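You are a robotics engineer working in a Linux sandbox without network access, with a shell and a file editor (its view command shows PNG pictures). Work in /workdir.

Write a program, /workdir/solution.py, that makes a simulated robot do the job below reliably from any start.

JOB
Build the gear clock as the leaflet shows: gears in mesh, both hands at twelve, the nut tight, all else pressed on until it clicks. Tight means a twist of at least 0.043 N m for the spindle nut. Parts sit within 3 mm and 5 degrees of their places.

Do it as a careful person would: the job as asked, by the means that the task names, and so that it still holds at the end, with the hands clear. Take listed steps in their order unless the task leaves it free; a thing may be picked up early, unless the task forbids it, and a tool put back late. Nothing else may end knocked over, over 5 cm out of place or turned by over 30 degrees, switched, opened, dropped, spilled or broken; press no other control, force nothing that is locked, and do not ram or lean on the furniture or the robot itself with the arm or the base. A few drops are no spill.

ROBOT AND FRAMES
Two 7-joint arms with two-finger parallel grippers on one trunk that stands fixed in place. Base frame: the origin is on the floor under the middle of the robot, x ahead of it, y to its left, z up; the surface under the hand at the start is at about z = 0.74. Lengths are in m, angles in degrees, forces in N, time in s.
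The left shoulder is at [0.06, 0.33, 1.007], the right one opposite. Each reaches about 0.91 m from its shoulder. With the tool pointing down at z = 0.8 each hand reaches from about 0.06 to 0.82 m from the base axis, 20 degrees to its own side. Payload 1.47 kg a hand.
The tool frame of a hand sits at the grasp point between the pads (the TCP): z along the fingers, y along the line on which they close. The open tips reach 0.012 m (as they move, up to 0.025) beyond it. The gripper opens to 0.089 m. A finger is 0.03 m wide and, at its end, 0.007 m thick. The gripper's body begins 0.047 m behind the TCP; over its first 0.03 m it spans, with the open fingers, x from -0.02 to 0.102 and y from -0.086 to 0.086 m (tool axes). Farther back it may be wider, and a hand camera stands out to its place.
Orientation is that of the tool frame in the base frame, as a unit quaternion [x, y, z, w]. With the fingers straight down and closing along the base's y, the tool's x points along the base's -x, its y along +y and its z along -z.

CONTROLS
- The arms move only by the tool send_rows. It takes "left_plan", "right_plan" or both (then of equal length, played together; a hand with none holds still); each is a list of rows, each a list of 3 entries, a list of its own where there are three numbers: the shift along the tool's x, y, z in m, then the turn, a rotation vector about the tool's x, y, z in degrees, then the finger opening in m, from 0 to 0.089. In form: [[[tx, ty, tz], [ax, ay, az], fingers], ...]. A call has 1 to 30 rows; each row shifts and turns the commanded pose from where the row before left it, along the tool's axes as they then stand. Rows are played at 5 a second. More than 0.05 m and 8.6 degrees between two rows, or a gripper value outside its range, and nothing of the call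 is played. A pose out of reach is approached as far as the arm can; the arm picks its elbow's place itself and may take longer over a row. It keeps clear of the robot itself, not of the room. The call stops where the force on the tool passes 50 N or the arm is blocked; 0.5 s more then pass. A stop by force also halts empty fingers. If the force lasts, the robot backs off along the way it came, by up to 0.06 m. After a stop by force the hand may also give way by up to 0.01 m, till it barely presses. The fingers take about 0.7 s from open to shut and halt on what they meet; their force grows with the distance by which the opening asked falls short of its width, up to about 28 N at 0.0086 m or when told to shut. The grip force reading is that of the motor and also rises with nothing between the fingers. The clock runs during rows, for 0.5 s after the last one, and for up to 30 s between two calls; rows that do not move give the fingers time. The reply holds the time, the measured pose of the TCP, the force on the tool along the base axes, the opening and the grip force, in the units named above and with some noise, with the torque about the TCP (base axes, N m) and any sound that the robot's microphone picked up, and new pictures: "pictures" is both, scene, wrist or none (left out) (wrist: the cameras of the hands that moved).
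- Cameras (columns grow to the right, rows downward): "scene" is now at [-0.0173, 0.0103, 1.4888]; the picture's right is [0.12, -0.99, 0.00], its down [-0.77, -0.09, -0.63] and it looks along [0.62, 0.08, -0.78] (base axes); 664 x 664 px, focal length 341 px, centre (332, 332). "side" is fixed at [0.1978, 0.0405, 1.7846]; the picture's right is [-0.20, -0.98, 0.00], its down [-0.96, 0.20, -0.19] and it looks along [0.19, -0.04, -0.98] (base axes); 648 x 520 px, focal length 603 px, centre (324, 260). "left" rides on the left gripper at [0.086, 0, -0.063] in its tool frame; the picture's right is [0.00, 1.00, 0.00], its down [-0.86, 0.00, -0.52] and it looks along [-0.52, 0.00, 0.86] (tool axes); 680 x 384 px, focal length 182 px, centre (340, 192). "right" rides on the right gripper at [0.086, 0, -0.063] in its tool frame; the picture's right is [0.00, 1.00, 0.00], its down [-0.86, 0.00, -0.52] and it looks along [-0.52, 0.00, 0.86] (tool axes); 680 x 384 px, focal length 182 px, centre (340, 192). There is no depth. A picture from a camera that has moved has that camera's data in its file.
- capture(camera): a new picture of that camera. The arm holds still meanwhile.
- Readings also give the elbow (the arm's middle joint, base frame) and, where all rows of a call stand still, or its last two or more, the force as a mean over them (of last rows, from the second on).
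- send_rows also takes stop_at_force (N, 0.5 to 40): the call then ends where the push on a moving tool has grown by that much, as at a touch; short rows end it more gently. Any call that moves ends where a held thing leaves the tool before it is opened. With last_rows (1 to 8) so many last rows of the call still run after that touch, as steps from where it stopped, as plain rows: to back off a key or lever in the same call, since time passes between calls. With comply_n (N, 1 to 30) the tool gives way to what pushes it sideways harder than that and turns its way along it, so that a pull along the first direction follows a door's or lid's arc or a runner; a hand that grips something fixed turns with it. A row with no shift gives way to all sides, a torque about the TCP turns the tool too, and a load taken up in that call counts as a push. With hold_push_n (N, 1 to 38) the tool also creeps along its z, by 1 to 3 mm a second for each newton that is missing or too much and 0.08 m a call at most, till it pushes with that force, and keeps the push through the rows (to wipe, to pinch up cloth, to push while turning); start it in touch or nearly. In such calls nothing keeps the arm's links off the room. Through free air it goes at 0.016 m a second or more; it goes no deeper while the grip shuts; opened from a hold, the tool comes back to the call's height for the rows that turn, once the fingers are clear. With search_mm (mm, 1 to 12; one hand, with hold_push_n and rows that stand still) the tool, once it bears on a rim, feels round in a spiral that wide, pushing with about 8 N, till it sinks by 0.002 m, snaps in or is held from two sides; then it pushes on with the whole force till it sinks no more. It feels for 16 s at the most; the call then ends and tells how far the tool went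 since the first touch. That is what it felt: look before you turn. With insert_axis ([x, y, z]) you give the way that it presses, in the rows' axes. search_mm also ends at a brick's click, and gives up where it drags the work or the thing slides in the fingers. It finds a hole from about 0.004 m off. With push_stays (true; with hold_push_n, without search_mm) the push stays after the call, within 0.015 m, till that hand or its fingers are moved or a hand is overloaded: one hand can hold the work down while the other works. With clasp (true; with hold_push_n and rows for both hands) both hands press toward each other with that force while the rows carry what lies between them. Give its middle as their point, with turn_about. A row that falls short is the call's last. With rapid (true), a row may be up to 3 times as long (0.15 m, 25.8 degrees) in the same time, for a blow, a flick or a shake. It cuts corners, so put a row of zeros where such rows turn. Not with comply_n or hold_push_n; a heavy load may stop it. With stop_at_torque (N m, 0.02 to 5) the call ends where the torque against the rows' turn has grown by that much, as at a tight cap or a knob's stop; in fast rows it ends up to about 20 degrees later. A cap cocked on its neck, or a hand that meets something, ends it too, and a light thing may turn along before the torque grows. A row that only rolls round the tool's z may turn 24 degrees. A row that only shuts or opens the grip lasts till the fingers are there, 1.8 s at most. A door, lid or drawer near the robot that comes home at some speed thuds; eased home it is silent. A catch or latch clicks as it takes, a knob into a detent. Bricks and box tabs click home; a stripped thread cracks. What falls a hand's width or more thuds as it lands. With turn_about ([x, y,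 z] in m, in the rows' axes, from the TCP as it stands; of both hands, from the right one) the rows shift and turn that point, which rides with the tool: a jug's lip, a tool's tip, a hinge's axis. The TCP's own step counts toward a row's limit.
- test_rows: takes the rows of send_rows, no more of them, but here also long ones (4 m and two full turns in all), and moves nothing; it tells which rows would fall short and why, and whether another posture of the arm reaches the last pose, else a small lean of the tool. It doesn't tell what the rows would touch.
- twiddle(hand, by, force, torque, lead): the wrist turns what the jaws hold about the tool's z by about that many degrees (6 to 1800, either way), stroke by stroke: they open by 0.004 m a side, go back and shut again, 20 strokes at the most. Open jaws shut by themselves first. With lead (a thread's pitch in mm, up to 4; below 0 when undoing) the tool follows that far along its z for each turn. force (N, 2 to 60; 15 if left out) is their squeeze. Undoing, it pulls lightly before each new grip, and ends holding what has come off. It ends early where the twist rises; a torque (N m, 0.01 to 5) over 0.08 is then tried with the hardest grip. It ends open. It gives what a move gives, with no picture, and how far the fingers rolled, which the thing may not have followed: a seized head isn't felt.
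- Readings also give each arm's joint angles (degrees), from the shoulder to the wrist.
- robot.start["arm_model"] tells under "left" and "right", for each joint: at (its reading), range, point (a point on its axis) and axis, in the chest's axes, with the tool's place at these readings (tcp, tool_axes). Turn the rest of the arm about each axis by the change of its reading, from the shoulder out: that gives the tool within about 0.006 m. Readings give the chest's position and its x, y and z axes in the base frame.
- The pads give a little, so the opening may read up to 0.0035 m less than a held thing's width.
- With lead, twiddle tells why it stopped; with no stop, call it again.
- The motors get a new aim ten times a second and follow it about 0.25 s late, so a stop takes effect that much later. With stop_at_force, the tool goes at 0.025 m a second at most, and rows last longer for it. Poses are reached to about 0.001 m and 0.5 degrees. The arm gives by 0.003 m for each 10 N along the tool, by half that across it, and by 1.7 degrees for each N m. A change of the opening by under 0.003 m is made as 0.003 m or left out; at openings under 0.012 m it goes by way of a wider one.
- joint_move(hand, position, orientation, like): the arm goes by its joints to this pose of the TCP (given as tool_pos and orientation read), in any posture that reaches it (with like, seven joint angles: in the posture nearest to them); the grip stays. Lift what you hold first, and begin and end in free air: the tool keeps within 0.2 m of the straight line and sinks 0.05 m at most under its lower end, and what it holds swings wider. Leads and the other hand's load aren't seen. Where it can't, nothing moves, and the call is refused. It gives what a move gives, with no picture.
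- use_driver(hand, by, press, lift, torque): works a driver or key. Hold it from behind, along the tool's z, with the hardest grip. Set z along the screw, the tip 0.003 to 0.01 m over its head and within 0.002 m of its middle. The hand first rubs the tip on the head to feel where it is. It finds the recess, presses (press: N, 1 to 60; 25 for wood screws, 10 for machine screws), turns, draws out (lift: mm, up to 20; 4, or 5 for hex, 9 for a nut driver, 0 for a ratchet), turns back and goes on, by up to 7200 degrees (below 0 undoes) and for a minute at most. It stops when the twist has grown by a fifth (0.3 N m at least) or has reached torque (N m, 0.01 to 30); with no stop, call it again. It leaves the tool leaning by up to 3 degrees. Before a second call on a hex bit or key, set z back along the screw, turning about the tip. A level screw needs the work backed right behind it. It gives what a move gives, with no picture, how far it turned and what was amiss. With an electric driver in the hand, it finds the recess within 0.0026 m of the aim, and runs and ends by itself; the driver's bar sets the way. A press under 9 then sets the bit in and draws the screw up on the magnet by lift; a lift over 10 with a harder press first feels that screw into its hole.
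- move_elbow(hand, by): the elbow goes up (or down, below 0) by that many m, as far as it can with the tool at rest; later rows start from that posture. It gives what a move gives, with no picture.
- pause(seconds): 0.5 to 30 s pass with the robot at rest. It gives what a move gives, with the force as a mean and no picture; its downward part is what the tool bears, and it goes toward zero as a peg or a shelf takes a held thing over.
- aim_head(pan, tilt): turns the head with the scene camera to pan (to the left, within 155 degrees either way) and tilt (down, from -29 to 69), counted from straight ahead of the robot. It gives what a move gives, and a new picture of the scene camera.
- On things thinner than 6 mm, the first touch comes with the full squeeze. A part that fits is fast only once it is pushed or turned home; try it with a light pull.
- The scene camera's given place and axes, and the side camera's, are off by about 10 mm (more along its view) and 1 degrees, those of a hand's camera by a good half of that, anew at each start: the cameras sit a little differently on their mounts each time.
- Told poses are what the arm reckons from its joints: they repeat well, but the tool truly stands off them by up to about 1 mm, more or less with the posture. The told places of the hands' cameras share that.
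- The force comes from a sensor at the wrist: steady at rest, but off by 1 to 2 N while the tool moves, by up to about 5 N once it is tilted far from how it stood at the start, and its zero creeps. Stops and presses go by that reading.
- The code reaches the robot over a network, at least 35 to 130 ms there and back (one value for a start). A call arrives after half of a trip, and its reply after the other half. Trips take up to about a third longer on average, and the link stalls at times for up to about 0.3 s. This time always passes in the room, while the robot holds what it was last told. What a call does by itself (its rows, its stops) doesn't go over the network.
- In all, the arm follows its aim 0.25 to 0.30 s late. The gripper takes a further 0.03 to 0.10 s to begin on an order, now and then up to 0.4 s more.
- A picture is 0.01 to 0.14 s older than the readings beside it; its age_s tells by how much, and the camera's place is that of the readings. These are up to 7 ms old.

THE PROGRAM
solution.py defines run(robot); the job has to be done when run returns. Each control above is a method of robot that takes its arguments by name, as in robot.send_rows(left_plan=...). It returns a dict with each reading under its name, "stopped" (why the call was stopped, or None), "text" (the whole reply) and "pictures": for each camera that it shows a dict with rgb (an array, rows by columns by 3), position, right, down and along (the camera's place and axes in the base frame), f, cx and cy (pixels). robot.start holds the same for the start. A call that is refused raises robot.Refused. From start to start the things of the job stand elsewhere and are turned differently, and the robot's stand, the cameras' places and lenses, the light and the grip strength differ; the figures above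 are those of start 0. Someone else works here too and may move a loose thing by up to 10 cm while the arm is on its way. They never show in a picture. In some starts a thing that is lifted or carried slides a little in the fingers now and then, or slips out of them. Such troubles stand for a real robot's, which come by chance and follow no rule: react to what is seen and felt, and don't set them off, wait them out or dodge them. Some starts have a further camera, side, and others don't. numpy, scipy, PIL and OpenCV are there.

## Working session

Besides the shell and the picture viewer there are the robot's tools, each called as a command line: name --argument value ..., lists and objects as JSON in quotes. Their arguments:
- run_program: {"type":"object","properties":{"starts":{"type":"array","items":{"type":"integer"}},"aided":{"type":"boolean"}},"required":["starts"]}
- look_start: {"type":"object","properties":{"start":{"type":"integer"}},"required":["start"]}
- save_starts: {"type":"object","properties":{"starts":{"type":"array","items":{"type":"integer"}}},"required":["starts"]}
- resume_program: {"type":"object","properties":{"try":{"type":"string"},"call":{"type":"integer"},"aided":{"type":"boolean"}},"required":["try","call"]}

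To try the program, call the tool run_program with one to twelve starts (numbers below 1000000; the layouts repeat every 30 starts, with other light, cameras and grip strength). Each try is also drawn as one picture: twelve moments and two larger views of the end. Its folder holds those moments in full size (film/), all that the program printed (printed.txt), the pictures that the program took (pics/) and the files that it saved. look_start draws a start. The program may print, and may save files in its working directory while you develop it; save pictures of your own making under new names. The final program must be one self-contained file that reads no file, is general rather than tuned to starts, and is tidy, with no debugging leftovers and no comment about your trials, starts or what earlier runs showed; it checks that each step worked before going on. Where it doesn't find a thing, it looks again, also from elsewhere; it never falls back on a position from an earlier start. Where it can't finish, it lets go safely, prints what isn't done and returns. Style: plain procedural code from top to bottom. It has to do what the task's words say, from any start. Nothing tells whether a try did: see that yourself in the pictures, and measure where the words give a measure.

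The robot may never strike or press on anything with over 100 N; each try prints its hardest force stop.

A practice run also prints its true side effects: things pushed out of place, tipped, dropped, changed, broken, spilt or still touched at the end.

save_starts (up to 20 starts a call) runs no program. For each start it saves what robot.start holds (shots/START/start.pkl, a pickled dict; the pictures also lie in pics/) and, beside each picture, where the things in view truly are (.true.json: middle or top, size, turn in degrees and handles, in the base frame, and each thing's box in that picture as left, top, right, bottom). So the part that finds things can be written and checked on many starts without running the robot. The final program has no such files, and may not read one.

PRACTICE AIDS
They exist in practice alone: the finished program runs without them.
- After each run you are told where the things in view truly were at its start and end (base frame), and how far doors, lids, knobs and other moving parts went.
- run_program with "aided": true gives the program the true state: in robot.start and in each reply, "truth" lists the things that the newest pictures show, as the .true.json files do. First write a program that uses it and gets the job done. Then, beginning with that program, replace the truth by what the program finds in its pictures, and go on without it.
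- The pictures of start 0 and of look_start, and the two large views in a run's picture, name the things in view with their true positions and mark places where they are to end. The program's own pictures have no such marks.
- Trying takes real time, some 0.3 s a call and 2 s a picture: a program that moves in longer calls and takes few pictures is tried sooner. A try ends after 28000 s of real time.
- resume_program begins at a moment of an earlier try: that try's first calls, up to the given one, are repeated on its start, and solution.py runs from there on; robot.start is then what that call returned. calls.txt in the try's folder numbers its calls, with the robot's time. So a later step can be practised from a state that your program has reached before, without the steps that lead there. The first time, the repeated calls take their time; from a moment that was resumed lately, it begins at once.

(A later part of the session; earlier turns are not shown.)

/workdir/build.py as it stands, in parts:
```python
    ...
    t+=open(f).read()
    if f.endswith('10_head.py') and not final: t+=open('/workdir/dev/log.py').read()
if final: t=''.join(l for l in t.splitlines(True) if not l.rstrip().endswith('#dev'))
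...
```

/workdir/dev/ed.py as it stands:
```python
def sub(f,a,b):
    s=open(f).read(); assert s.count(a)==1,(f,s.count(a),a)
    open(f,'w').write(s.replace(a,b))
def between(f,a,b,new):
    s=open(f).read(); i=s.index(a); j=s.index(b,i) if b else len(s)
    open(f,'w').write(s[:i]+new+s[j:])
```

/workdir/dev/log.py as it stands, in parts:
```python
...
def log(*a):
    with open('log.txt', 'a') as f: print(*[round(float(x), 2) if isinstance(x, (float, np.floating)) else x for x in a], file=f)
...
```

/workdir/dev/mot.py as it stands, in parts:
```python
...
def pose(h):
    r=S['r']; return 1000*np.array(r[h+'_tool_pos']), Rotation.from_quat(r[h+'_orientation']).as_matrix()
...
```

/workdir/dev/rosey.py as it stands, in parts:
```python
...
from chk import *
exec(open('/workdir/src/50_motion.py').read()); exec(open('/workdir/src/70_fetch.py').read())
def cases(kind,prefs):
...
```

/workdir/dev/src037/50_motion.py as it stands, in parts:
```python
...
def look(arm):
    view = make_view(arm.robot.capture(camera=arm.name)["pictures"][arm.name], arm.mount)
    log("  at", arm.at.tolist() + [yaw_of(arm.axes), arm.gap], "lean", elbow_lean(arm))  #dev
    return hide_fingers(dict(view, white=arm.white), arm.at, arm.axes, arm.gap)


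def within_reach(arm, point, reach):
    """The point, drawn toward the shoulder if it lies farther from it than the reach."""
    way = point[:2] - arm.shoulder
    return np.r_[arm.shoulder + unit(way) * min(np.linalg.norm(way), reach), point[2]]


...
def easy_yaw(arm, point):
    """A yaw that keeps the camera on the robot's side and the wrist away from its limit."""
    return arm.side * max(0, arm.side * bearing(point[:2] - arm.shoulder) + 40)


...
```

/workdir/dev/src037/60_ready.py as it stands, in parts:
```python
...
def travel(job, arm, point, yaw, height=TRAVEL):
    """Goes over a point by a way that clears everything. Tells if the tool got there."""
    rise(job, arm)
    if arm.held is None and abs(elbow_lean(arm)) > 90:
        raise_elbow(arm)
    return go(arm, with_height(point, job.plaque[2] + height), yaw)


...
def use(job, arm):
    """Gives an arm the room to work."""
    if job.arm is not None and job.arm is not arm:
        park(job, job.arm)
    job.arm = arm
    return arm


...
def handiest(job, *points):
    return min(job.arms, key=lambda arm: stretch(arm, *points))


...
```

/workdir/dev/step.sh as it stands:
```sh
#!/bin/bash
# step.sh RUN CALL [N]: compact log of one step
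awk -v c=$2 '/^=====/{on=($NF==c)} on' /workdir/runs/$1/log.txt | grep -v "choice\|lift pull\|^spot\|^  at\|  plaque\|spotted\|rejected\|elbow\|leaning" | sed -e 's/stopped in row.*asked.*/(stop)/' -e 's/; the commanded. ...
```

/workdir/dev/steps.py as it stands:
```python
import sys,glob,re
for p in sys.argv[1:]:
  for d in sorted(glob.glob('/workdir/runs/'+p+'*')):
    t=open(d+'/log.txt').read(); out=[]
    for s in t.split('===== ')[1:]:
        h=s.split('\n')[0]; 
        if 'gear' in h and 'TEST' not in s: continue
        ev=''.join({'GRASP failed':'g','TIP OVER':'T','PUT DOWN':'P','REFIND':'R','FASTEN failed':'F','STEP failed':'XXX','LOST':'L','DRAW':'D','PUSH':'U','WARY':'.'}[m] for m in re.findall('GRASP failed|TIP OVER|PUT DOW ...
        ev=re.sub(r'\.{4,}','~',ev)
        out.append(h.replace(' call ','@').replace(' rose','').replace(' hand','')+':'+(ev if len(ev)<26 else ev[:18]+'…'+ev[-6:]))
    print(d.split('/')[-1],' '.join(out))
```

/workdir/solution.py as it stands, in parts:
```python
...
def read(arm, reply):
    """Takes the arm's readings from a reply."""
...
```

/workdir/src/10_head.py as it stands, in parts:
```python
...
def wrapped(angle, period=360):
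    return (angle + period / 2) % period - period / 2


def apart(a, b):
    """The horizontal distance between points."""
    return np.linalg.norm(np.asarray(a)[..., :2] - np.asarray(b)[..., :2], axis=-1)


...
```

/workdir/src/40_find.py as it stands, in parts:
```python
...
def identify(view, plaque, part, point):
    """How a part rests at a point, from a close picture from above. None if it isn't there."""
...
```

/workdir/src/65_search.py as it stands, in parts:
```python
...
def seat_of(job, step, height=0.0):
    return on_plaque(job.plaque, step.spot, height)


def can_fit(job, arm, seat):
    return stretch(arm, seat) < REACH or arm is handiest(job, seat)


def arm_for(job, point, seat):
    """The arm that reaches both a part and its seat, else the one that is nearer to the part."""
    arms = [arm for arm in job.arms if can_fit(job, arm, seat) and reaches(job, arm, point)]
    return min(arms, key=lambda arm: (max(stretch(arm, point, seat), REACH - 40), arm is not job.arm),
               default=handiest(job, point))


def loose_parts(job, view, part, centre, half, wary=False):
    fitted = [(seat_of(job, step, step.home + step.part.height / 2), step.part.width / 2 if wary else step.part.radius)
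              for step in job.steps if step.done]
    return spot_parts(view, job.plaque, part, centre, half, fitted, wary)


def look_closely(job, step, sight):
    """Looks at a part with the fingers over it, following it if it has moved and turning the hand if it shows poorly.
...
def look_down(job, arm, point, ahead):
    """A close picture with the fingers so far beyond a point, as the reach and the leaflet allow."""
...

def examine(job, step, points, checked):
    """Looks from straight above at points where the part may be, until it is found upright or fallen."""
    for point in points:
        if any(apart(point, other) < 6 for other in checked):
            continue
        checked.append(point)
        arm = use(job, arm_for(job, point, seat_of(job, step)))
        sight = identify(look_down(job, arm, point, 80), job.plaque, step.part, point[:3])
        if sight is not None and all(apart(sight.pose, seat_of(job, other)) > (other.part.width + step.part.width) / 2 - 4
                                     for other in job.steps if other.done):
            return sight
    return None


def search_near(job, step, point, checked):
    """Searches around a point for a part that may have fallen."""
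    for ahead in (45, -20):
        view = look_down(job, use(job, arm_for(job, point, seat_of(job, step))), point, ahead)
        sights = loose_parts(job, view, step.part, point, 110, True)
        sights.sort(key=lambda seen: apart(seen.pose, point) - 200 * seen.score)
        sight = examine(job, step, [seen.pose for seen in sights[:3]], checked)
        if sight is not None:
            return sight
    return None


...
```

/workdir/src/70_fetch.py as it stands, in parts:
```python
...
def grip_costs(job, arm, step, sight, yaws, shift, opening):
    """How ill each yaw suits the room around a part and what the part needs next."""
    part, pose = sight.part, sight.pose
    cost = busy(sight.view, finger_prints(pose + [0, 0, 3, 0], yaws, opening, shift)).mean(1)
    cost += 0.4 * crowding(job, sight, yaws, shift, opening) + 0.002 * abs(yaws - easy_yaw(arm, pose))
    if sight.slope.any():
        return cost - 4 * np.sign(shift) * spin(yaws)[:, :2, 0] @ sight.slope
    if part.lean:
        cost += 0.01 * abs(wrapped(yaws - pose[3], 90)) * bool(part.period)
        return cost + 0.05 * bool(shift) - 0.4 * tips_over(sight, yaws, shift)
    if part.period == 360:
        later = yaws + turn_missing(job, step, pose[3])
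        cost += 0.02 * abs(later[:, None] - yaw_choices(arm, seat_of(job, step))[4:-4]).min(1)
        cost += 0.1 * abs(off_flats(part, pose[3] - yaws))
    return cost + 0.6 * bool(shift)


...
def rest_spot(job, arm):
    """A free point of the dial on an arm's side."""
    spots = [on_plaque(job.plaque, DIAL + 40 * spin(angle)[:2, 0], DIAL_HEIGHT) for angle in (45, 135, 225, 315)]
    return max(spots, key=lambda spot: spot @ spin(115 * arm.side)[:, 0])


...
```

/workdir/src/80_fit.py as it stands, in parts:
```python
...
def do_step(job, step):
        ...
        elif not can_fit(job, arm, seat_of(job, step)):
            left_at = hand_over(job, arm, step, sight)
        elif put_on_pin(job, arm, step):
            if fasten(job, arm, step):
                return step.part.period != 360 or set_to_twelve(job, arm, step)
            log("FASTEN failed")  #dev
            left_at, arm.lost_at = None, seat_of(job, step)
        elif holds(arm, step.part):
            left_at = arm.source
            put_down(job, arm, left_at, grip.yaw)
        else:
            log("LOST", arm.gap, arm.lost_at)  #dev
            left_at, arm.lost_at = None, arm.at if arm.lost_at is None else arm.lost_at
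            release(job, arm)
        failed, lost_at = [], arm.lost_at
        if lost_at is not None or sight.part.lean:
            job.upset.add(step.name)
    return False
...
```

```bash
cd /workdir && cat > dev/e70.py <<'EOF'
import sys; sys.path.insert(0,'/workdir/dev')
from ed import *
f='/workdir/src/65_search.py'
between(f,'def examine(','def search_near(','''def make_hunt(duds, sure):
    """What a search has checked, and its sightings that stayed under the score from which it is sure of a part."""
    return SimpleNamespace(checked=list(duds), sure=sure, doubtful=[])


def examine(job, step, points, hunt):
    """Looks from straight above at points where the part may be, until it is found upright or fallen."""
    for point in points:
        if any(apart(point, other) < 6 for other in hunt.checked):
            continue
        hunt.checked.append(point)
        arm = use(job, arm_for(job, point, seat_of(job, step)))
        sight = identify(look_down(job, arm, point, 80), job.plaque, step.part, point[:3])
        if sight is None or any(apart(sight.pose, seat_of(job, other)) < (other.part.width + step.part.width) / 2 - 4
                                for other in job.steps if other.done):
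            continue
        if sight.score > hunt.sure:
            return sight
        hunt.doubtful.append(sight)
        log("   doubtful")  #dev
    return None


''')
between(f,'def search_near(',None,'''def search_near(job, step, point, hunt):
    """Searches around a point for a part that may have fallen."""
    for ahead in (45, -20):
        view = look_down(job, use(job, arm_for(job, point, seat_of(job, step))), point, ahead)
        sights = loose_parts(job, view, step.part, point, 110, True)
        sights.sort(key=lambda seen: apart(seen.pose, point) - 400 * seen.score)
        sight = examine(job, step, [seen.pose for seen in sights[:4]], hunt)
        if sight is not None:
            return sight
    return None


def search(job, step, wary, hunt):
    """Searches from one viewpoint after another; when wary, also for a fallen part."""
    seat = seat_of(job, step)
    for viewpoint in list(job.viewpoints):
        place = job.plaque[:3] + [*viewpoint, 0]
        arm = use(job, handiest(job, place))
        arm.opening = 89
        log("  survey", viewpoint, arm.name, "WARY" * wary)  #dev
        travel(job, arm, within_reach(arm, place, 660), easy_yaw(arm, place), 140)
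        sights = [seen for seen in loose_parts(job, look(arm), step.part, arm.at, 150, wary)
                  if all(apart(seen.pose, point) > 6 for point in hunt.checked)][:4]
        if wary:
            sight = examine(job, step, [seen.pose for seen in sights], hunt)
        else:
            sights.sort(key=lambda seen: not can_fit(job, arm_for(job, seen.pose, seat), seat))
            sight = next(filter(None, (look_closely(job, step, seen) for seen in sights)), None)
        if sight is not None:
            job.viewpoints.sort(key=lambda other: other != viewpoint)
            return sight
    return None


def find_part(job, step, left_at, lost_at, duds):
    """Looks where the part was left or lost, then everywhere, warily first if one of its kind may have fallen,
    and last at what was doubtful. duds: places where what was taken for it could not be picked up.
    """
    hunt = make_hunt(duds, 0.36 * (step.part.fit != "mesh"))
    wary, lead = step.name in job.upset, left_at if lost_at is None else lost_at
    sight = (left_at is not None and examine(job, step, [left_at], make_hunt(duds, 0))
             or lead is not None and search_near(job, step, lead, hunt)
             or search(job, step, wary, hunt) or search(job, step, not wary, hunt))
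    hunt.doubtful.sort(key=lambda seen: -seen.score)
    return sight or examine(job, step, [seen.pose for seen in hunt.doubtful], make_hunt(duds, 0))
''')
f='/workdir/src/70_fetch.py'
sub(f,'''        cost += 0.01 * abs(wrapped(yaws - pose[3], 90)) * bool(part.period)
''','''        unturned = abs(wrapped(pose[3] + yaws - yaws[:, None] - yaws.mean())).min(1)
        cost += (0.01 * abs(wrapped(yaws - pose[3], 90)) + 0.003 * unturned) * bool(part.period)
''')
f='/workdir/src/80_fit.py'
sub(f,'''            left_at = arm.source
''','''            left_at = rest_spot(job, arm) if step.name in job.upset else arm.source
''')
EOF
python3 dev/e70.py && python3 build.py dev/x_torto.py && python3 dev/steps.py 038
```

```text
1749 lines
038_start1 cap@176:L cap@228:.L cap@282:.L cap@338:.LgP pearl@418:Lggggg. pearl@629:.LggggggggggggggggggURT pearl@1013:.LPT pearl@1103:.PPTLT hour@1243: minute@1288: nut@1376:L cream@1597:LgURgggggggURggggg…gg.PPT pink@2202:LPgTPT brown@2362:gTLPgPT teal@2519:LTPTT
038_start10 cap@167:L cap@223:.L cap@279:.L. cap@349:~TPPPPPPPPPPPPPPPPPPPTLPT pearl@805:LT pearl@902:.Lggg. pearl@1019:.LP pearl@1096:.PTLT hour@1216: minute@1263: nut@1307:LT cream@1490:LPg pink@1585:PLTPTgPgPT brown@1800:L teal@1864:LTgTggPgPggPTPgPgP…ggXXXR
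038_start20 cap@195:L cap@252:.LPPT cap@360:.LPT cap@450:.L pearl@506:L pearl@578:.LgP pearl@663:.LgggggPPT pearl@877:.LPT hour@972: minute@1014: nut@1054:LPPgPgPT cream@1351:LgURgURggggggggggg…ggXXXR pink@1761:LTPgPTPPT.PPggggPT brown@2292:LP~XXX
038_start22 cap@163:LgP cap@237:.LPT cap@337:.L cap@395:.L pearl@453:L pearl@518:.L. pearl@610:.PLP pearl@714:.TLT hour@816: minute@889: nut@932:L cream@1118:LPTPgPPPgPT pink@1326:LTPTPgggPTR brown@1543:LPPP teal@2181:LP
038_start27 cap@252:LTPTT cap@388:.PL cap@467:.PLP cap@559:.L~PPT pearl@690:LgggP pearl@803:.Lgggggggg. pearl@974:.Lggg..ggPPTgggggg...T pearl@1461:..ggggggggggggggg.…ggXXXR hour@2084: minute@2128: nut@2178:L cream@2361:LgggURggggURgggggg…gggXXX
038_start28 cap@172:LPTT cap@284:.LPT cap@372:.L cap@425:.LTT pearl@514:Lgg pearl@617:.LgURPTTPTPT pearl@818:.LPT pearl@925:.TTPTLgggPT hour@1147: minute@1207: nut@1251:L cream@1443:Lggggggggggggggggg…ggXXXR pink@1900:LTPgTT brown@2045:LPgTgPgPTg teal@2220:LTg
038_start29 cap@227:LTT cap@314:.LP cap@390:.LPT cap@494:.L pearl@553:LggP pearl@660:.LPT pearl@764:.LgP pearl@863:.LPT hour@980: minute@1031: nut@1098:LPT cream@1329:LggT pink@1423:LT brown@1498:LPg teal@1585:LgggggURgggggggggg…ggXXXR
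038_start4 cap@168:LPT cap@257:.LPPT cap@364:.PLgP cap@464:.LT pearl@542:LgURT pearl@647:.LT pearl@729:.LgggggPT pearl@868:.L hour@939: minute@999: nut@1067:LPT cream@1311:L pink@1372:LPggPgT brown@1509:L..gT teal@1615:Lggggggggggggggggg…ggXXXR
```

```bash
cd /workdir && grep -n "make_hunt\|unturned\|rest_spot(job, arm) if step" src/*.py | cut -c1-150 && grep -c "TEST DROP" solution.py && python3 -c "import ast;ast.parse(open('solution.py').read());print('ok')"
```

```text
src/65_search.py:63:def make_hunt(duds, sure):
src/65_search.py:124:    hunt = make_hunt(duds, 0.36 * (step.part.fit != "mesh"))
src/65_search.py:126:    sight = (left_at is not None and examine(job, step, [left_at], make_hunt(duds, 0))
src/65_search.py:130:    return sight or examine(job, step, [seen.pose for seen in hunt.doubtful], make_hunt(duds, 0))
src/70_fetch.py:71:        unturned = abs(wrapped(pose[3] + yaws - yaws[:, None] - yaws.mean())).min(1)
src/70_fetch.py:72:        cost += (0.01 * abs(wrapped(yaws - pose[3], 90)) + 0.003 * unturned) * bool(part.period)
src/80_fit.py:348:            left_at = rest_spot(job, arm) if step.name in job.upset else arm.source
1
ok
```

```bash
cd /workdir && W=200 dev/step.sh 038_start28 1443 14; echo; echo ======; W=200 dev/step.sh 038_start29 1585 10; echo; echo =====; W=200 dev/step.sh 038_start4 1615 10
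```

```text
===== cream rose call 1443| survey (0, -270) right | look again 0| felt -0.23 yaw -77.17 shift 0| grip 27.6 [ 0.69 0.6 -32.2 76.93] [ 406.22 -198.45 745.6 ]|TEST DROP cream rose [450.5 15.8 833.3]|LOS
1470  identify [452.02 8.33 760.83 239.05] 0.29 62| felt 1.8 yaw -43.2 shift 10.5| grip 0.0 [ 10.12 0.6 -27.27 282.23] [451.91 8.6 762.63] X
1485  identify [452.73 8.02 760.83 239.93] 0.3 62| felt 1.57 yaw -44.28 shift 10.5| grip 0.0 [ 10.44 0.6 -27.8 284.34] [452.63 8.27 762.4 ] X
1500  identify [452.27 8.26 760.83 238.9 ] 0.31 62| felt 1.6 yaw -43.23 shift 10.5| grip 0.0 [ 10.01 0.6 -27.17 282.08] [452.18 8.5 762.43] X
1515  identify [452.21 8.4 760.83 238.55] 0.3 62| felt 1.9 yaw -42.21 shift 10.5| grip 0.0 [ 10.6 0.6 -26.97 280.75] [452.1 8.7 762.73] X
1530  identify [451.98 8.8 765.83 239.25] 0.27 62| felt 1.9 yaw -40.16 shift 10.5| grip 0.0 [ 10.88 0.6 -27.67 279.39] [451.85 9.08 762.73] X
1545  identify [452.95 7.96 760.83 239.55] 0.27 62| felt 2.0 yaw -43.3 shift 10.5| grip 0.0 [ 10.06 0.6 -27.07 283.09] [452.79 8.27 762.83] X
1560  identify [452.56 7.33 754.83 238.65] 0.28 62| felt 1.8 yaw -42.33 shift 10.5| grip 0.0 [ 10.18 0.6 -27.77 281.1 ] [452.43 7.63 762.63] X
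1575  identify [452.87 8.03 760.83 239.27] 0.27 62| felt 1.73 yaw -44.29 shift 10.5| grip 0.0 [ 10.16 0.6 -27.94 283.58] [452.75 8.29 762.56] X
1590  identify [452.49 8.17 760.83 238.94] 0.29 62| felt 1.8 yaw -43.25 shift 10.5| grip 0.0 [ 9.99 0.6 -28.07 282.01] [452.37 8.45 762.63] X
1605  identify [451.87 8.25 760.83 238.82] 0.32 62| felt 2.1 yaw -40.2 shift 10.5| grip 0.0 [ 10.56 0.6 -26.97 279.06] [451.74 8.56 762.93] X
1620  identify [452.64 7.81 760.83 239.31] 0.28 62| felt 1.83 yaw -42.29 shift 10.5| grip 0.0 [ 10.11 0.6 -27.33 281.62] [452.51 8.09 762.67] X
1635  identify [452.47 7.31 754.83 238.59] 0.31 62| felt 1.63 yaw -44.32 shift 10.5| grip 0.0 [ 10.58 0.6 -27.33 282.64] [452.35 7.58 762.47] X
1650  identify [453.04 6.84 754.83 238.88] 0.29 62| felt 0.57 yaw -101.4 shift 10.5| grip 0.0 [ 10.3 0.6 -26.9 340.33] [452.99 6.94 761.4 ] X

======
===== teal rose call 1585| survey (70, -220) right | look again 0| felt 0.49 yaw -75.36 shift 0| grip 27.8 [ -0.13 0.6 -31.82 75.3 ] [ 505.18 -355.81 745.78]|TEST DROP teal rose [487.1 -21.7 834.1]|LO
1612  identify [482.88 -1.25 762.99 -0. ] 0.17 72| felt 0.03 yaw -2.14 shift 10.5| grip 0.0 [ 10.38 0.6 -27.58 2.18] [482.87 -1.25 758.02] X
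1627  identify [481.68 -4.62 762.99 -0. ] 0.17 72| felt 0.23 yaw 2.66 shift 10.5| grip 0.0 [ 10.47 0.6 -27.48 -2.52] [481.66 -4.62 758.22] X
1642  identify [469.48 -4.41 751.99 -12.54] 0.17 62| felt 0.13 yaw -10.51 shift 10.5| grip 0.0 [ 10.21 0.6 -27.68 -2.1 ] [469.48 -4.42 758.12] X
1657  identify none [491.3 -17.99 762.99 -0. ] 0.09
1665  identify [468.83 -1.37 751.99 -4.14] 0.17 62| felt -0.01 yaw -4.21 shift 10.5| grip 0.0 [ 10.96 0.6 -27.82 -0.24] [468.83 -1.37 757.98] X
1680  identify none [496.55 -21.64 751.99 -0. ] 0.07
1688  identify none [481.2 -18.62 751.99 -0. ] 0.14
1692  identify [466.73 -12.97 739.29 -3.26] 0.25 62| felt 12.55 yaw -8.06 shift 10.5 X
PUSH plaque [-18.17 -82.91] [442.81 -51.34 777.69] [475.73 -53.72 777.69]| pushed [-3.13 1.22 -1.19] [-6.6 0. 0.7]|REFIND plaque

=====
===== teal rose call 1615| survey (0, 270) left | survey (0, -270) right | felt 0.24 yaw -48.02 shift 0| grip 27.3 [ -0. 0.6 -31.8 48.01] [ 557.92 -356.15 746.4 ]|TEST DROP teal rose [ 584.1 -123.3 83
1644  identify [ 539.67 -118.43 758.86 264.89] 0.24 62| felt 4.69 yaw -97.2 shift 0| grip 0.0 [ -0.05 0.6 -31.04 362.27] [ 539.67 -118.43 758.86] X
1655  identify [ 540.18 -118.21 758.86 265.15] 0.25 62| felt 4.94 yaw 13.97 shift 10.5| grip 0.0 [ 9.7 0.6 -32.04 251.02] [ 540.18 -118.21 758.86] X
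1669  identify [ 547.49 -118.01 763.86 267.83] 0.28 62| felt 4.2 yaw -119.5 shift -10.5| grip 0.0 [-10.35 0.6 -30.44 387.26] [ 547.49 -118.01 758.86] X
1680  identify [ 544.73 -119.81 752.86 259.98] 0.2 62| felt 7.5 yaw -79.56 shift -10.5| grip 0.0 [-10.93 0.6 -34.64 339.59] [ 544.73 -119.81 758.86] X
1691  identify [ 545.34 -120.07 752.86 260.31] 0.22 62| felt 6.6 yaw -98.61 shift 0| grip 0.0 [ -0.26 0.6 -33.54 358.82] [ 545.34 -120.07 758.86] X
1702  identify [ 543.37 -118.92 758.86 263.44] 0.24 62| felt 4.94 yaw 20.12 shift 10.5| grip 0.0 [ 10.92 0.6 -30.84 243.41] [ 543.37 -118.92 758.86] X
1719  identify [ 539.63 -133.45 763.86 83.31] 0.29 62| felt 5.24 yaw -6.72 shift 0| grip 0.0 [ 0.13 0.6 -31.54 90.07] [ 539.63 -133.45 758.86] X
1730  identify [ 539.9 -135.03 763.86 82.53] 0.2 62| felt -0.51 yaw 82.9 shift 10.5| grip 0.0 [ 9.98 0.6 -27.65 -0.25] [ 539.96 -135.07 758.35] X
1747  identify [ 549.73 -135.07 752.86 82.92] 0.22 62| felt 4.89 yaw -11.3 shift 0| grip 0.0 [ 0.26 0.6 -30.84 94.17] [ 549.73 -135.07 758.86] X
```

run_program --starts '[27,28,29,20,22,1,4,10]'

```text
start 27: the program ran to its end; ended at 3137 s after 1850 calls; force stops 0; side effects: none; picture: runs/039_start27/film.png
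truly, at the start (base frame, m): clock plaque middle [0.485, -0.035, 0.764], turned -99.0 degrees; brass gear middle [0.418, 0.177, 0.752], turned 22.0 degrees; silver gear middle [0.416, 0.257, 0.752], turned -13.0 degrees; copper gear middle [0.498, 0.259, 0.752], turned 8.0 degrees; black gear middle [0.5, 0.177, 0.752], turned -20.0 degrees; red axle cap middle [0.4, 0.327, 0.752], turned -90.0 degrees; red axle cap middle [0.446, 0.327, 0.752], turned -90.0 degrees; red axle cap middle [0.492, 0.327, 0.752], turned -90.0 degrees; red axle cap middle [0.538, 0.327, 0.752], turned -90.0 degrees; hour pearl middle [0.402, -0.245, 0.753], turned -90.0 degrees; hour pearl middle [0.402, -0.297, 0.753], turned -90.0 degrees; hour pearl middle [0.402, -0.349, 0.753], turned -90.0 degrees; hour pearl middle [0.402, -0.401, 0.753], turned -90.0 degrees; cream rose stud middle [0.456, -0.299, 0.756], turned -90.0 degrees; pink rose stud middle [0.456, -0.415, 0.756], turned -90.0 degrees; brown rose stud middle [0.456, -0.241, 0.756], turned -90.0 degrees
truly, at the end (base frame, m): clock plaque middle [0.485, -0.036, 0.764], turned -99.0 degrees; brass gear middle [0.516, -0.083, 0.766], turned 21.0 degrees; silver gear middle [0.497, -0.119, 0.766], turned -26.0 degrees; copper gear middle [0.46, -0.11, 0.766], turned -30.0 degrees; black gear middle [0.453, -0.074, 0.766], turned -24.0 degrees; red axle cap middle [0.497, -0.119, 0.779], turned -115.0 degrees; red axle cap middle [0.515, -0.005, 0.767], turned -58.0 degrees; red axle cap middle [0.516, -0.083, 0.779], turned -115.0 degrees; red axle cap middle [0.46, -0.11, 0.78], turned 115.0 degrees; hour pearl middle [0.491, -0.025, 0.768], turned -47.0 degrees; hour pearl middle [0.545, 0.014, 0.768], turned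 150.0 degrees; hour pearl middle [0.506, 0.067, 0.768], turned -108.0 degrees; hour pearl middle [0.452, 0.028, 0.768], turned -38.0 degrees; cream rose stud middle [0.477, 0.052, 0.775], turned -65.0 degrees; pink rose stud middle [0.456, -0.415, 0.756], turned -90.0 degrees; brown rose stud middle [0.452, -0.245, 0.756], turned -93.0 degrees
Not done: cap, cream rose, pink rose, brown rose, teal rose

start 28: the program ran to its end; ended at 3587 s after 2173 calls; force stops 0; side effects: none; picture: runs/039_start28/film.png
truly, at the start (base frame, m): clock plaque middle [0.428, 0.037, 0.764], turned -165.0 degrees; brass gear middle [0.369, 0.274, 0.752], turned 26.0 degrees; silver gear middle [0.361, 0.354, 0.752], turned -9.0 degrees; copper gear middle [0.443, 0.362, 0.752], turned 12.0 degrees; black gear middle [0.451, 0.281, 0.752], turned -16.0 degrees; red axle cap middle [0.34, 0.423, 0.752], turned -86.0 degrees; red axle cap middle [0.386, 0.426, 0.752], turned -86.0 degrees; red axle cap middle [0.431, 0.43, 0.752], turned -86.0 degrees; red axle cap middle [0.477, 0.433, 0.752], turned -86.0 degrees; hour pearl middle [0.352, -0.145, 0.753], turned -90.0 degrees; hour pearl middle [0.352, -0.197, 0.753], turned -90.0 degrees; hour pearl middle [0.352, -0.249, 0.753], turned -90.0 degrees; hour pearl middle [0.352, -0.301, 0.753], turned -90.0 degrees; cream rose stud middle [0.406, -0.199, 0.756], turned -90.0 degrees; pink rose stud middle [0.406, -0.315, 0.756], turned -90.0 degrees; brown rose stud middle [0.406, -0.141, 0.756], turned -90.0 degrees
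truly, at the end (base frame, m): clock plaque middle [0.421, 0.071, 0.764], turned -168.0 degrees; brass gear middle [0.388, 0.025, 0.766], turned -12.0 degrees; silver gear middle [0.347, 0.03, 0.766], turned -45.0 degrees; copper gear middle [0.343, 0.068, 0.766], turned -13.0 degrees; black gear middle [0.374, 0.088, 0.766], turned -37.0 degrees; red axle cap middle [0.343, 0.069, 0.779], turned -156.0 degrees; red axle cap middle [0.374, 0.088, 0.779], turned -19.0 degrees; red axle cap middle [0.347, 0.031, 0.78], turned -127.0 degrees; red axle cap middle [0.388, 0.025, 0.779], turned -157.0 degrees; hour pearl middle [0.433, 0.069, 0.768], turned -88.0 degrees; hour pearl middle [0.489, 0.032, 0.768], turned 162.0 degrees; hour pearl middle [0.47, 0.124, 0.768], turned -57.0 degrees; hour pearl middle [0.525, 0.088, 0.768], turned -142.0 degrees; cream rose stud middle [0.436, 0.008, 0.768], turned 82.0 degrees; pink rose stud middle [0.333, -0.006, 0.768], turned -123.0 degrees; brown rose stud middle [0.31, 0.104, 0.768], turned 54.0 degrees
The clock is built.

start 29: the program ran to its end; ended at 3711 s after 2120 calls; force stops 0; side effects: none; picture: runs/039_start29/film.png
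truly, at the start (base frame, m): clock plaque middle [0.546, -0.037, 0.764], turned -94.0 degrees; brass gear middle [0.46, 0.184, 0.752], turned 16.0 degrees; silver gear middle [0.466, 0.264, 0.752], turned -19.0 degrees; copper gear middle [0.547, 0.258, 0.752], turned 2.0 degrees; black gear middle [0.541, 0.176, 0.752], turned -26.0 degrees; red axle cap middle [0.457, 0.335, 0.752], turned -96.0 degrees; red axle cap middle [0.502, 0.331, 0.752], turned -96.0 degrees; red axle cap middle [0.548, 0.326, 0.752], turned -96.0 degrees; red axle cap middle [0.594, 0.321, 0.752], turned -96.0 degrees; hour pearl middle [0.461, -0.238, 0.753], turned -94.0 degrees; hour pearl middle [0.457, -0.29, 0.753], turned -94.0 degrees; hour pearl middle [0.453, -0.342, 0.753], turned -94.0 degrees; hour pearl middle [0.45, -0.394, 0.753], turned -94.0 degrees; cream rose stud middle [0.511, -0.296, 0.756], turned -94.0 degrees; pink rose stud middle [0.502, -0.411, 0.756], turned -94.0 degrees; brown rose stud middle [0.515, -0.238, 0.756], turned -94.0 degrees
truly, at the end (base frame, m): clock plaque middle [0.552, -0.019, 0.764], turned -95.0 degrees; brass gear middle [0.586, -0.064, 0.766], turned 32.0 degrees; silver gear middle [0.569, -0.101, 0.766], turned -37.0 degrees; copper gear middle [0.532, -0.095, 0.766], turned -39.0 degrees; black gear middle [0.522, -0.059, 0.766], turned -38.0 degrees; red axle cap middle [0.569, -0.101, 0.779], turned -115.0 degrees; red axle cap middle [0.522, -0.059, 0.779], turned -65.0 degrees; red axle cap middle [0.531, -0.095, 0.779], turned -140.0 degrees; red axle cap middle [0.586, -0.064, 0.78], turned -152.0 degrees; hour pearl middle [0.514, 0.042, 0.768], turned -63.0 degrees; hour pearl middle [0.607, 0.035, 0.768], turned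 145.0 degrees; hour pearl middle [0.557, -0.008, 0.768], turned 140.0 degrees; hour pearl middle [0.564, 0.085, 0.768], turned 38.0 degrees; cream rose stud middle [0.615, -0.023, 0.768], turned -26.0 degrees; pink rose stud middle [0.6, -0.126, 0.768], turned 2.0 degrees; brown rose stud middle [0.488, -0.116, 0.768], turned -134.0 degrees
The clock is built.

start 20: the program ran to its end; ended at 3467 s after 2058 calls; force stops 0; side effects: none; picture: runs/039_start20/film.png
truly, at the start (base frame, m): clock plaque middle [0.542, -0.084, 0.764], turned -162.0 degrees; brass gear middle [0.455, 0.133, 0.752], turned 19.0 degrees; silver gear middle [0.457, 0.213, 0.752], turned -16.0 degrees; copper gear middle [0.539, 0.211, 0.752], turned 5.0 degrees; black gear middle [0.537, 0.129, 0.752], turned -23.0 degrees; red axle cap middle [0.445, 0.284, 0.752], turned -93.0 degrees; red axle cap middle [0.49, 0.281, 0.752], turned -93.0 degrees; red axle cap middle [0.536, 0.279, 0.752], turned -93.0 degrees; red axle cap middle [0.582, 0.277, 0.752], turned -93.0 degrees; hour pearl middle [0.452, -0.295, 0.753], turned -90.0 degrees; hour pearl middle [0.452, -0.347, 0.753], turned -90.0 degrees; hour pearl middle [0.452, -0.399, 0.753], turned -90.0 degrees; hour pearl middle [0.452, -0.451, 0.753], turned -90.0 degrees; cream rose stud middle [0.506, -0.349, 0.756], turned -90.0 degrees; pink rose stud middle [0.506, -0.465, 0.756], turned -90.0 degrees; brown rose stud middle [0.506, -0.291, 0.756], turned -90.0 degrees
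truly, at the end (base frame, m): clock plaque middle [0.54, -0.085, 0.764], turned -163.0 degrees; brass gear middle [0.511, -0.134, 0.766], turned 20.0 degrees; silver gear middle [0.47, -0.132, 0.766], turned -22.0 degrees; copper gear middle [0.462, -0.095, 0.766], turned 7.0 degrees; black gear middle [0.491, -0.073, 0.766], turned -10.0 degrees; red axle cap middle [0.462, -0.095, 0.779], turned -106.0 degrees; red axle cap middle [0.47, -0.132, 0.779], turned -93.0 degrees; red axle cap middle [0.491, -0.073, 0.78], turned -160.0 degrees; red axle cap middle [0.511, -0.134, 0.78], turned -126.0 degrees; hour pearl middle [0.61, -0.116, 0.768], turned -63.0 degrees; hour pearl middle [0.641, -0.057, 0.768], turned -174.0 degrees; hour pearl middle [0.551, -0.086, 0.768], turned -33.0 degrees; hour pearl middle [0.582, -0.027, 0.768], turned -81.0 degrees; cream rose stud middle [0.56, -0.146, 0.768], turned -17.0 degrees; pink rose stud middle [0.459, -0.17, 0.768], turned -74.0 degrees; brown rose stud middle [0.578, -0.112, 0.771], turned -131.0 degrees
Not done: cap, brown rose, teal rose

start 22: the program ran to its end; ended at 8312 s after 5272 calls; force stops 0; side effects: pressed on wallx- with the arm or base; picture: runs/039_start22/film.png
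truly, at the start (base frame, m): clock plaque middle [0.536, 0.068, 0.764], turned -166.0 degrees; brass gear middle [0.454, 0.29, 0.752], turned 15.0 degrees; silver gear middle [0.462, 0.369, 0.752], turned -20.0 degrees; copper gear middle [0.544, 0.361, 0.752], turned 1.0 degrees; black gear middle [0.536, 0.28, 0.752], turned -27.0 degrees; red axle cap middle [0.455, 0.441, 0.752], turned -97.0 degrees; red axle cap middle [0.501, 0.435, 0.752], turned -97.0 degrees; red axle cap middle [0.546, 0.429, 0.752], turned -97.0 degrees; red axle cap middle [0.592, 0.424, 0.752], turned -97.0 degrees; hour pearl middle [0.452, -0.145, 0.753], turned -90.0 degrees; hour pearl middle [0.452, -0.197, 0.753], turned -90.0 degrees; hour pearl middle [0.452, -0.249, 0.753], turned -90.0 degrees; hour pearl middle [0.452, -0.301, 0.753], turned -90.0 degrees; cream rose stud middle [0.506, -0.199, 0.756], turned -90.0 degrees; pink rose stud middle [0.506, -0.315, 0.756], turned -90.0 degrees; brown rose stud middle [0.506, -0.141, 0.756], turned -90.0 degrees
truly, at the end (base frame, m): clock plaque middle [0.532, 0.07, 0.764], turned -164.0 degrees; brass gear middle [0.503, 0.023, 0.766], turned -14.0 degrees; silver gear middle [0.462, 0.025, 0.766], turned -70.0 degrees; copper gear middle [0.455, 0.063, 0.766], turned -63.0 degrees; black gear middle [0.484, 0.084, 0.766], turned -60.0 degrees; red axle cap middle [0.454, 0.063, 0.779], turned -139.0 degrees; red axle cap middle [0.522, 0.368, 0.752], turned -148.0 degrees; red axle cap middle [0.461, 0.025, 0.78], turned -151.0 degrees; red axle cap middle [0.503, 0.022, 0.779], turned -140.0 degrees; hour pearl middle [0.602, 0.037, 0.768], turned -166.0 degrees; hour pearl middle [0.544, 0.07, 0.768], turned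 128.0 degrees; hour pearl middle [0.576, 0.128, 0.768], turned 63.0 degrees; hour pearl middle [0.634, 0.096, 0.768], turned -140.0 degrees; cream rose stud middle [0.551, 0.01, 0.768], turned -126.0 degrees; pink rose stud middle [0.45, -0.013, 0.768], turned -5.0 degrees; brown rose stud middle [0.476, 0.001, 0.772], turned -30.0 degrees
Not done: cap, brown rose, teal rose

start 1: the program ran to its end; ended at 3293 s after 1989 calls; force stops 0; side effects: none; picture: runs/039_start1/film.png
truly, at the start (base frame, m): clock plaque middle [0.477, -0.018, 0.764], turned 17.0 degrees; brass gear middle [0.418, 0.227, 0.752], turned 22.0 degrees; silver gear middle [0.416, 0.307, 0.752], turned -13.0 degrees; copper gear middle [0.498, 0.309, 0.752], turned 8.0 degrees; black gear middle [0.5, 0.227, 0.752], turned -20.0 degrees; red axle cap middle [0.4, 0.377, 0.752], turned -90.0 degrees; red axle cap middle [0.446, 0.377, 0.752], turned -90.0 degrees; red axle cap middle [0.492, 0.377, 0.752], turned -90.0 degrees; red axle cap middle [0.538, 0.377, 0.752], turned -90.0 degrees; hour pearl middle [0.402, -0.195, 0.753], turned -90.0 degrees; hour pearl middle [0.402, -0.247, 0.753], turned -90.0 degrees; hour pearl middle [0.402, -0.299, 0.753], turned -90.0 degrees; hour pearl middle [0.402, -0.351, 0.753], turned -90.0 degrees; cream rose stud middle [0.456, -0.249, 0.756], turned -90.0 degrees; pink rose stud middle [0.456, -0.365, 0.756], turned -90.0 degrees; brown rose stud middle [0.456, -0.191, 0.756], turned -90.0 degrees
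truly, at the end (base frame, m): clock plaque middle [0.512, 0.005, 0.764], turned 18.0 degrees; brass gear middle [0.541, 0.053, 0.766], turned 10.0 degrees; silver gear middle [0.582, 0.052, 0.766], turned -20.0 degrees; copper gear middle [0.59, 0.015, 0.766], turned -33.0 degrees; black gear middle [0.561, -0.007, 0.766], turned -26.0 degrees; red axle cap middle [0.561, -0.008, 0.78], turned -168.0 degrees; red axle cap middle [0.59, 0.014, 0.78], turned -123.0 degrees; red axle cap middle [0.582, 0.052, 0.779], turned -121.0 degrees; red axle cap middle [0.541, 0.053, 0.78], turned -105.0 degrees; hour pearl middle [0.501, 0.005, 0.768], turned -73.0 degrees; hour pearl middle [0.442, 0.036, 0.768], turned -61.0 degrees; hour pearl middle [0.47, -0.054, 0.768], turned 28.0 degrees; hour pearl middle [0.411, -0.023, 0.768], turned -56.0 degrees; cream rose stud middle [0.492, 0.065, 0.768], turned 25.0 degrees; pink rose stud middle [0.592, 0.089, 0.768], turned -15.0 degrees; brown rose stud middle [0.626, -0.018, 0.768], turned -15.0 degrees
The clock is built.

start 4: the program ran to its end; ended at 6376 s after 4078 calls; force stops 0; side effects: none; picture: runs/039_start4/film.png
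truly, at the start (base frame, m): clock plaque middle [0.592, -0.076, 0.764], turned 170.0 degrees; brass gear middle [0.511, 0.179, 0.752], turned 22.0 degrees; silver gear middle [0.509, 0.259, 0.752], turned -13.0 degrees; copper gear middle [0.591, 0.261, 0.752], turned 8.0 degrees; black gear middle [0.593, 0.179, 0.752], turned -20.0 degrees; red axle cap middle [0.493, 0.329, 0.752], turned -90.0 degrees; red axle cap middle [0.539, 0.329, 0.752], turned -90.0 degrees; red axle cap middle [0.585, 0.329, 0.752], turned -90.0 degrees; red axle cap middle [0.631, 0.328, 0.752], turned -90.0 degrees; hour pearl middle [0.502, -0.245, 0.753], turned -90.0 degrees; hour pearl middle [0.502, -0.297, 0.753], turned -90.0 degrees; hour pearl middle [0.502, -0.349, 0.753], turned -90.0 degrees; hour pearl middle [0.502, -0.401, 0.753], turned -90.0 degrees; cream rose stud middle [0.556, -0.299, 0.756], turned -90.0 degrees; pink rose stud middle [0.556, -0.415, 0.756], turned -90.0 degrees; brown rose stud middle [0.556, -0.241, 0.756], turned -90.0 degrees
truly, at the end (base frame, m): clock plaque middle [0.564, -0.006, 0.764], turned 168.0 degrees; brass gear middle [0.514, -0.034, 0.766], turned 2.0 degrees; silver gear middle [0.48, -0.013, 0.766], turned -34.0 degrees; copper gear middle [0.491, 0.024, 0.766], turned -9.0 degrees; black gear middle [0.527, 0.029, 0.766], turned -25.0 degrees; red axle cap middle [0.491, 0.024, 0.779], turned -116.0 degrees; red axle cap middle [0.48, -0.012, 0.779], turned -86.0 degrees; red axle cap middle [0.515, -0.034, 0.779], turned -141.0 degrees; red axle cap middle [0.527, 0.029, 0.779], turned 102.0 degrees; hour pearl middle [0.61, -0.068, 0.768], turned -124.0 degrees; hour pearl middle [0.665, -0.032, 0.768], turned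 -112.0 degrees; hour pearl middle [0.574, -0.012, 0.768], turned -42.0 degrees; hour pearl middle [0.629, 0.024, 0.768], turned 155.0 degrees; cream rose stud middle [0.551, -0.068, 0.768], turned -88.0 degrees; pink rose stud middle [0.452, -0.041, 0.768], turned -3.0 degrees; brown rose stud middle [0.503, -0.002, 0.773], turned -46.0 degrees
Not done: brown rose

start 10: the program ran to its end; ended at 3064 s after 1891 calls; force stops 0; side effects: none; picture: runs/039_start10/film.png
truly, at the start (base frame, m): clock plaque middle [0.539, 0.08, 0.764], turned 4.0 degrees; brass gear middle [0.468, 0.327, 0.752], turned 22.0 degrees; silver gear middle [0.466, 0.407, 0.752], turned -13.0 degrees; copper gear middle [0.548, 0.409, 0.752], turned 8.0 degrees; black gear middle [0.55, 0.327, 0.752], turned -20.0 degrees; red axle cap middle [0.45, 0.477, 0.752], turned -90.0 degrees; red axle cap middle [0.496, 0.477, 0.752], turned -90.0 degrees; red axle cap middle [0.542, 0.477, 0.752], turned -90.0 degrees; red axle cap middle [0.588, 0.477, 0.752], turned -90.0 degrees; hour pearl middle [0.452, -0.095, 0.753], turned -90.0 degrees; hour pearl middle [0.452, -0.147, 0.753], turned -90.0 degrees; hour pearl middle [0.452, -0.199, 0.753], turned -90.0 degrees; hour pearl middle [0.452, -0.251, 0.753], turned -90.0 degrees; cream rose stud middle [0.506, -0.149, 0.756], turned -90.0 degrees; pink rose stud middle [0.506, -0.265, 0.756], turned -90.0 degrees; brown rose stud middle [0.506, -0.091, 0.756], turned -90.0 degrees
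truly, at the end (base frame, m): clock plaque middle [0.442, 0.083, 0.764], turned 4.0 degrees; brass gear middle [0.481, 0.124, 0.766], turned -10.0 degrees; silver gear middle [0.52, 0.113, 0.766], turned -55.0 degrees; copper gear middle [0.52, 0.075, 0.766], turned -55.0 degrees; black gear middle [0.487, 0.061, 0.766], turned -65.0 degrees; red axle cap middle [0.486, 0.06, 0.779], turned 173.0 degrees; red axle cap middle [0.481, 0.125, 0.779], turned 124.0 degrees; red axle cap middle [0.52, 0.113, 0.78], turned -124.0 degrees; red axle cap middle [0.52, 0.076, 0.78], turned -110.0 degrees; hour pearl middle [0.337, 0.079, 0.768], turned -56.0 degrees; hour pearl middle [0.387, 0.036, 0.768], turned -34.0 degrees; hour pearl middle [0.43, 0.087, 0.768], turned -178.0 degrees; hour pearl middle [0.38, 0.13, 0.768], turned -62.0 degrees; cream rose stud middle [0.435, 0.148, 0.768], turned -106.0 degrees; pink rose stud middle [0.696, 0.126, 0.75], turned -24.0 degrees; brown rose stud middle [0.547, 0.035, 0.768], turned -32.0 degrees
Not done: pink rose
```

```bash
cd /workdir && python3 dev/steps.py 039
```

```text
039_start1 cap@176:LgP cap@250:.L cap@309:.Lg. cap@397:~ggPTTLT pearl@618:LT pearl@698:.L pearl@764:.Lgggggg.PPT pearl@949:.ggggPLP hour@1083: minute@1150: nut@1201:LT cream@1409:L...gggggg.gUR pink@1651:LPg brown@1764:L teal@1850:LTPgPT
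039_start10 cap@182:LgPT cap@282:.L cap@338:.LT cap@408:.L pearl@466:L pearl@539:.LgURPT pearl@657:.LPT pearl@754:.L hour@913: minute@967: nut@1032:L cream@1214:Lg pink@1288:L~ggg~XXXR brown@1545:L~Tg teal@1803:L.
039_start20 cap@173:LLT cap@261:.L.P cap@345:.PTLgPT cap@494:~PTTL~XXXR pearl@753:L pearl@818:.LgP pearl@908:.LPT pearl@1006:~PPTL hour@1183:L minute@1250: nut@1293:LgT cream@1547:Lg pink@1614:LTg brown@1702:LTPgPggPggPgPggPgg…PTgXXX
039_start22 cap@155:L cap@215:.LPT cap@298:.L cap@352:~XXXR pearl@439:LPT pearl@562:.LPT pearl@661:.PLPT pearl@777:.PLT hour@887: minute@989: nut@1041:LPT cream@1270:LTPgTPgPgPT pink@1470:LgPg brown@1560:L~gg~ggg~g...gg~g~…g~gXXX
039_start27 cap@231:L.P cap@310:.PL.P cap@408:~gggLgP cap@548:~XXXR pearl@634:LPT pearl@737:.LT pearl@852:.L. pearl@949:.PgPTLPgT hour@1131: minute@1175: nut@1220:LggPT cream@1462:LgURgURgggggggPPgT…gPgXXX
039_start28 cap@180:L cap@232:.LPPPT cap@350:.L. cap@415:.TTLT pearl@527:LT pearl@614:.L pearl@675:.PgPTLgPT pearl@851:.LT hour@938: minute@977: nut@1014:LP cream@1259:LPggg~gggggURgURgg…ggggPT pink@1749:L brown@1805:LTggPgT teal@1953:LPgPggPgTTPT
039_start29 cap@252:L cap@308:.L cap@369:.L cap@433:.LgURPTT pearl@557:LPT pearl@670:.LgggPT pearl@796:.L pearl@871:.gURPTLgURggggPT hour@1079: minute@1128: nut@1171:LPT cream@1434:LgURgURT pink@1541:L. brown@1626:L~gUR~gURPgPgPgPTg teal@2054:L
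039_start4 cap@263:L cap@319:.LP cap@393:.L cap@451:.TTL pearl@549:LPT pearl@649:.L. pearl@737:.LPT pearl@830:.PPTL hour@949: minute@1049: nut@1098:L cream@1290:LTggggTPPPT pink@1525:L brown@1596:L~gg~g~gggggg~gggg…~gXXXR teal@3636:L~gggggPPTPPPPPgPgPTg
```

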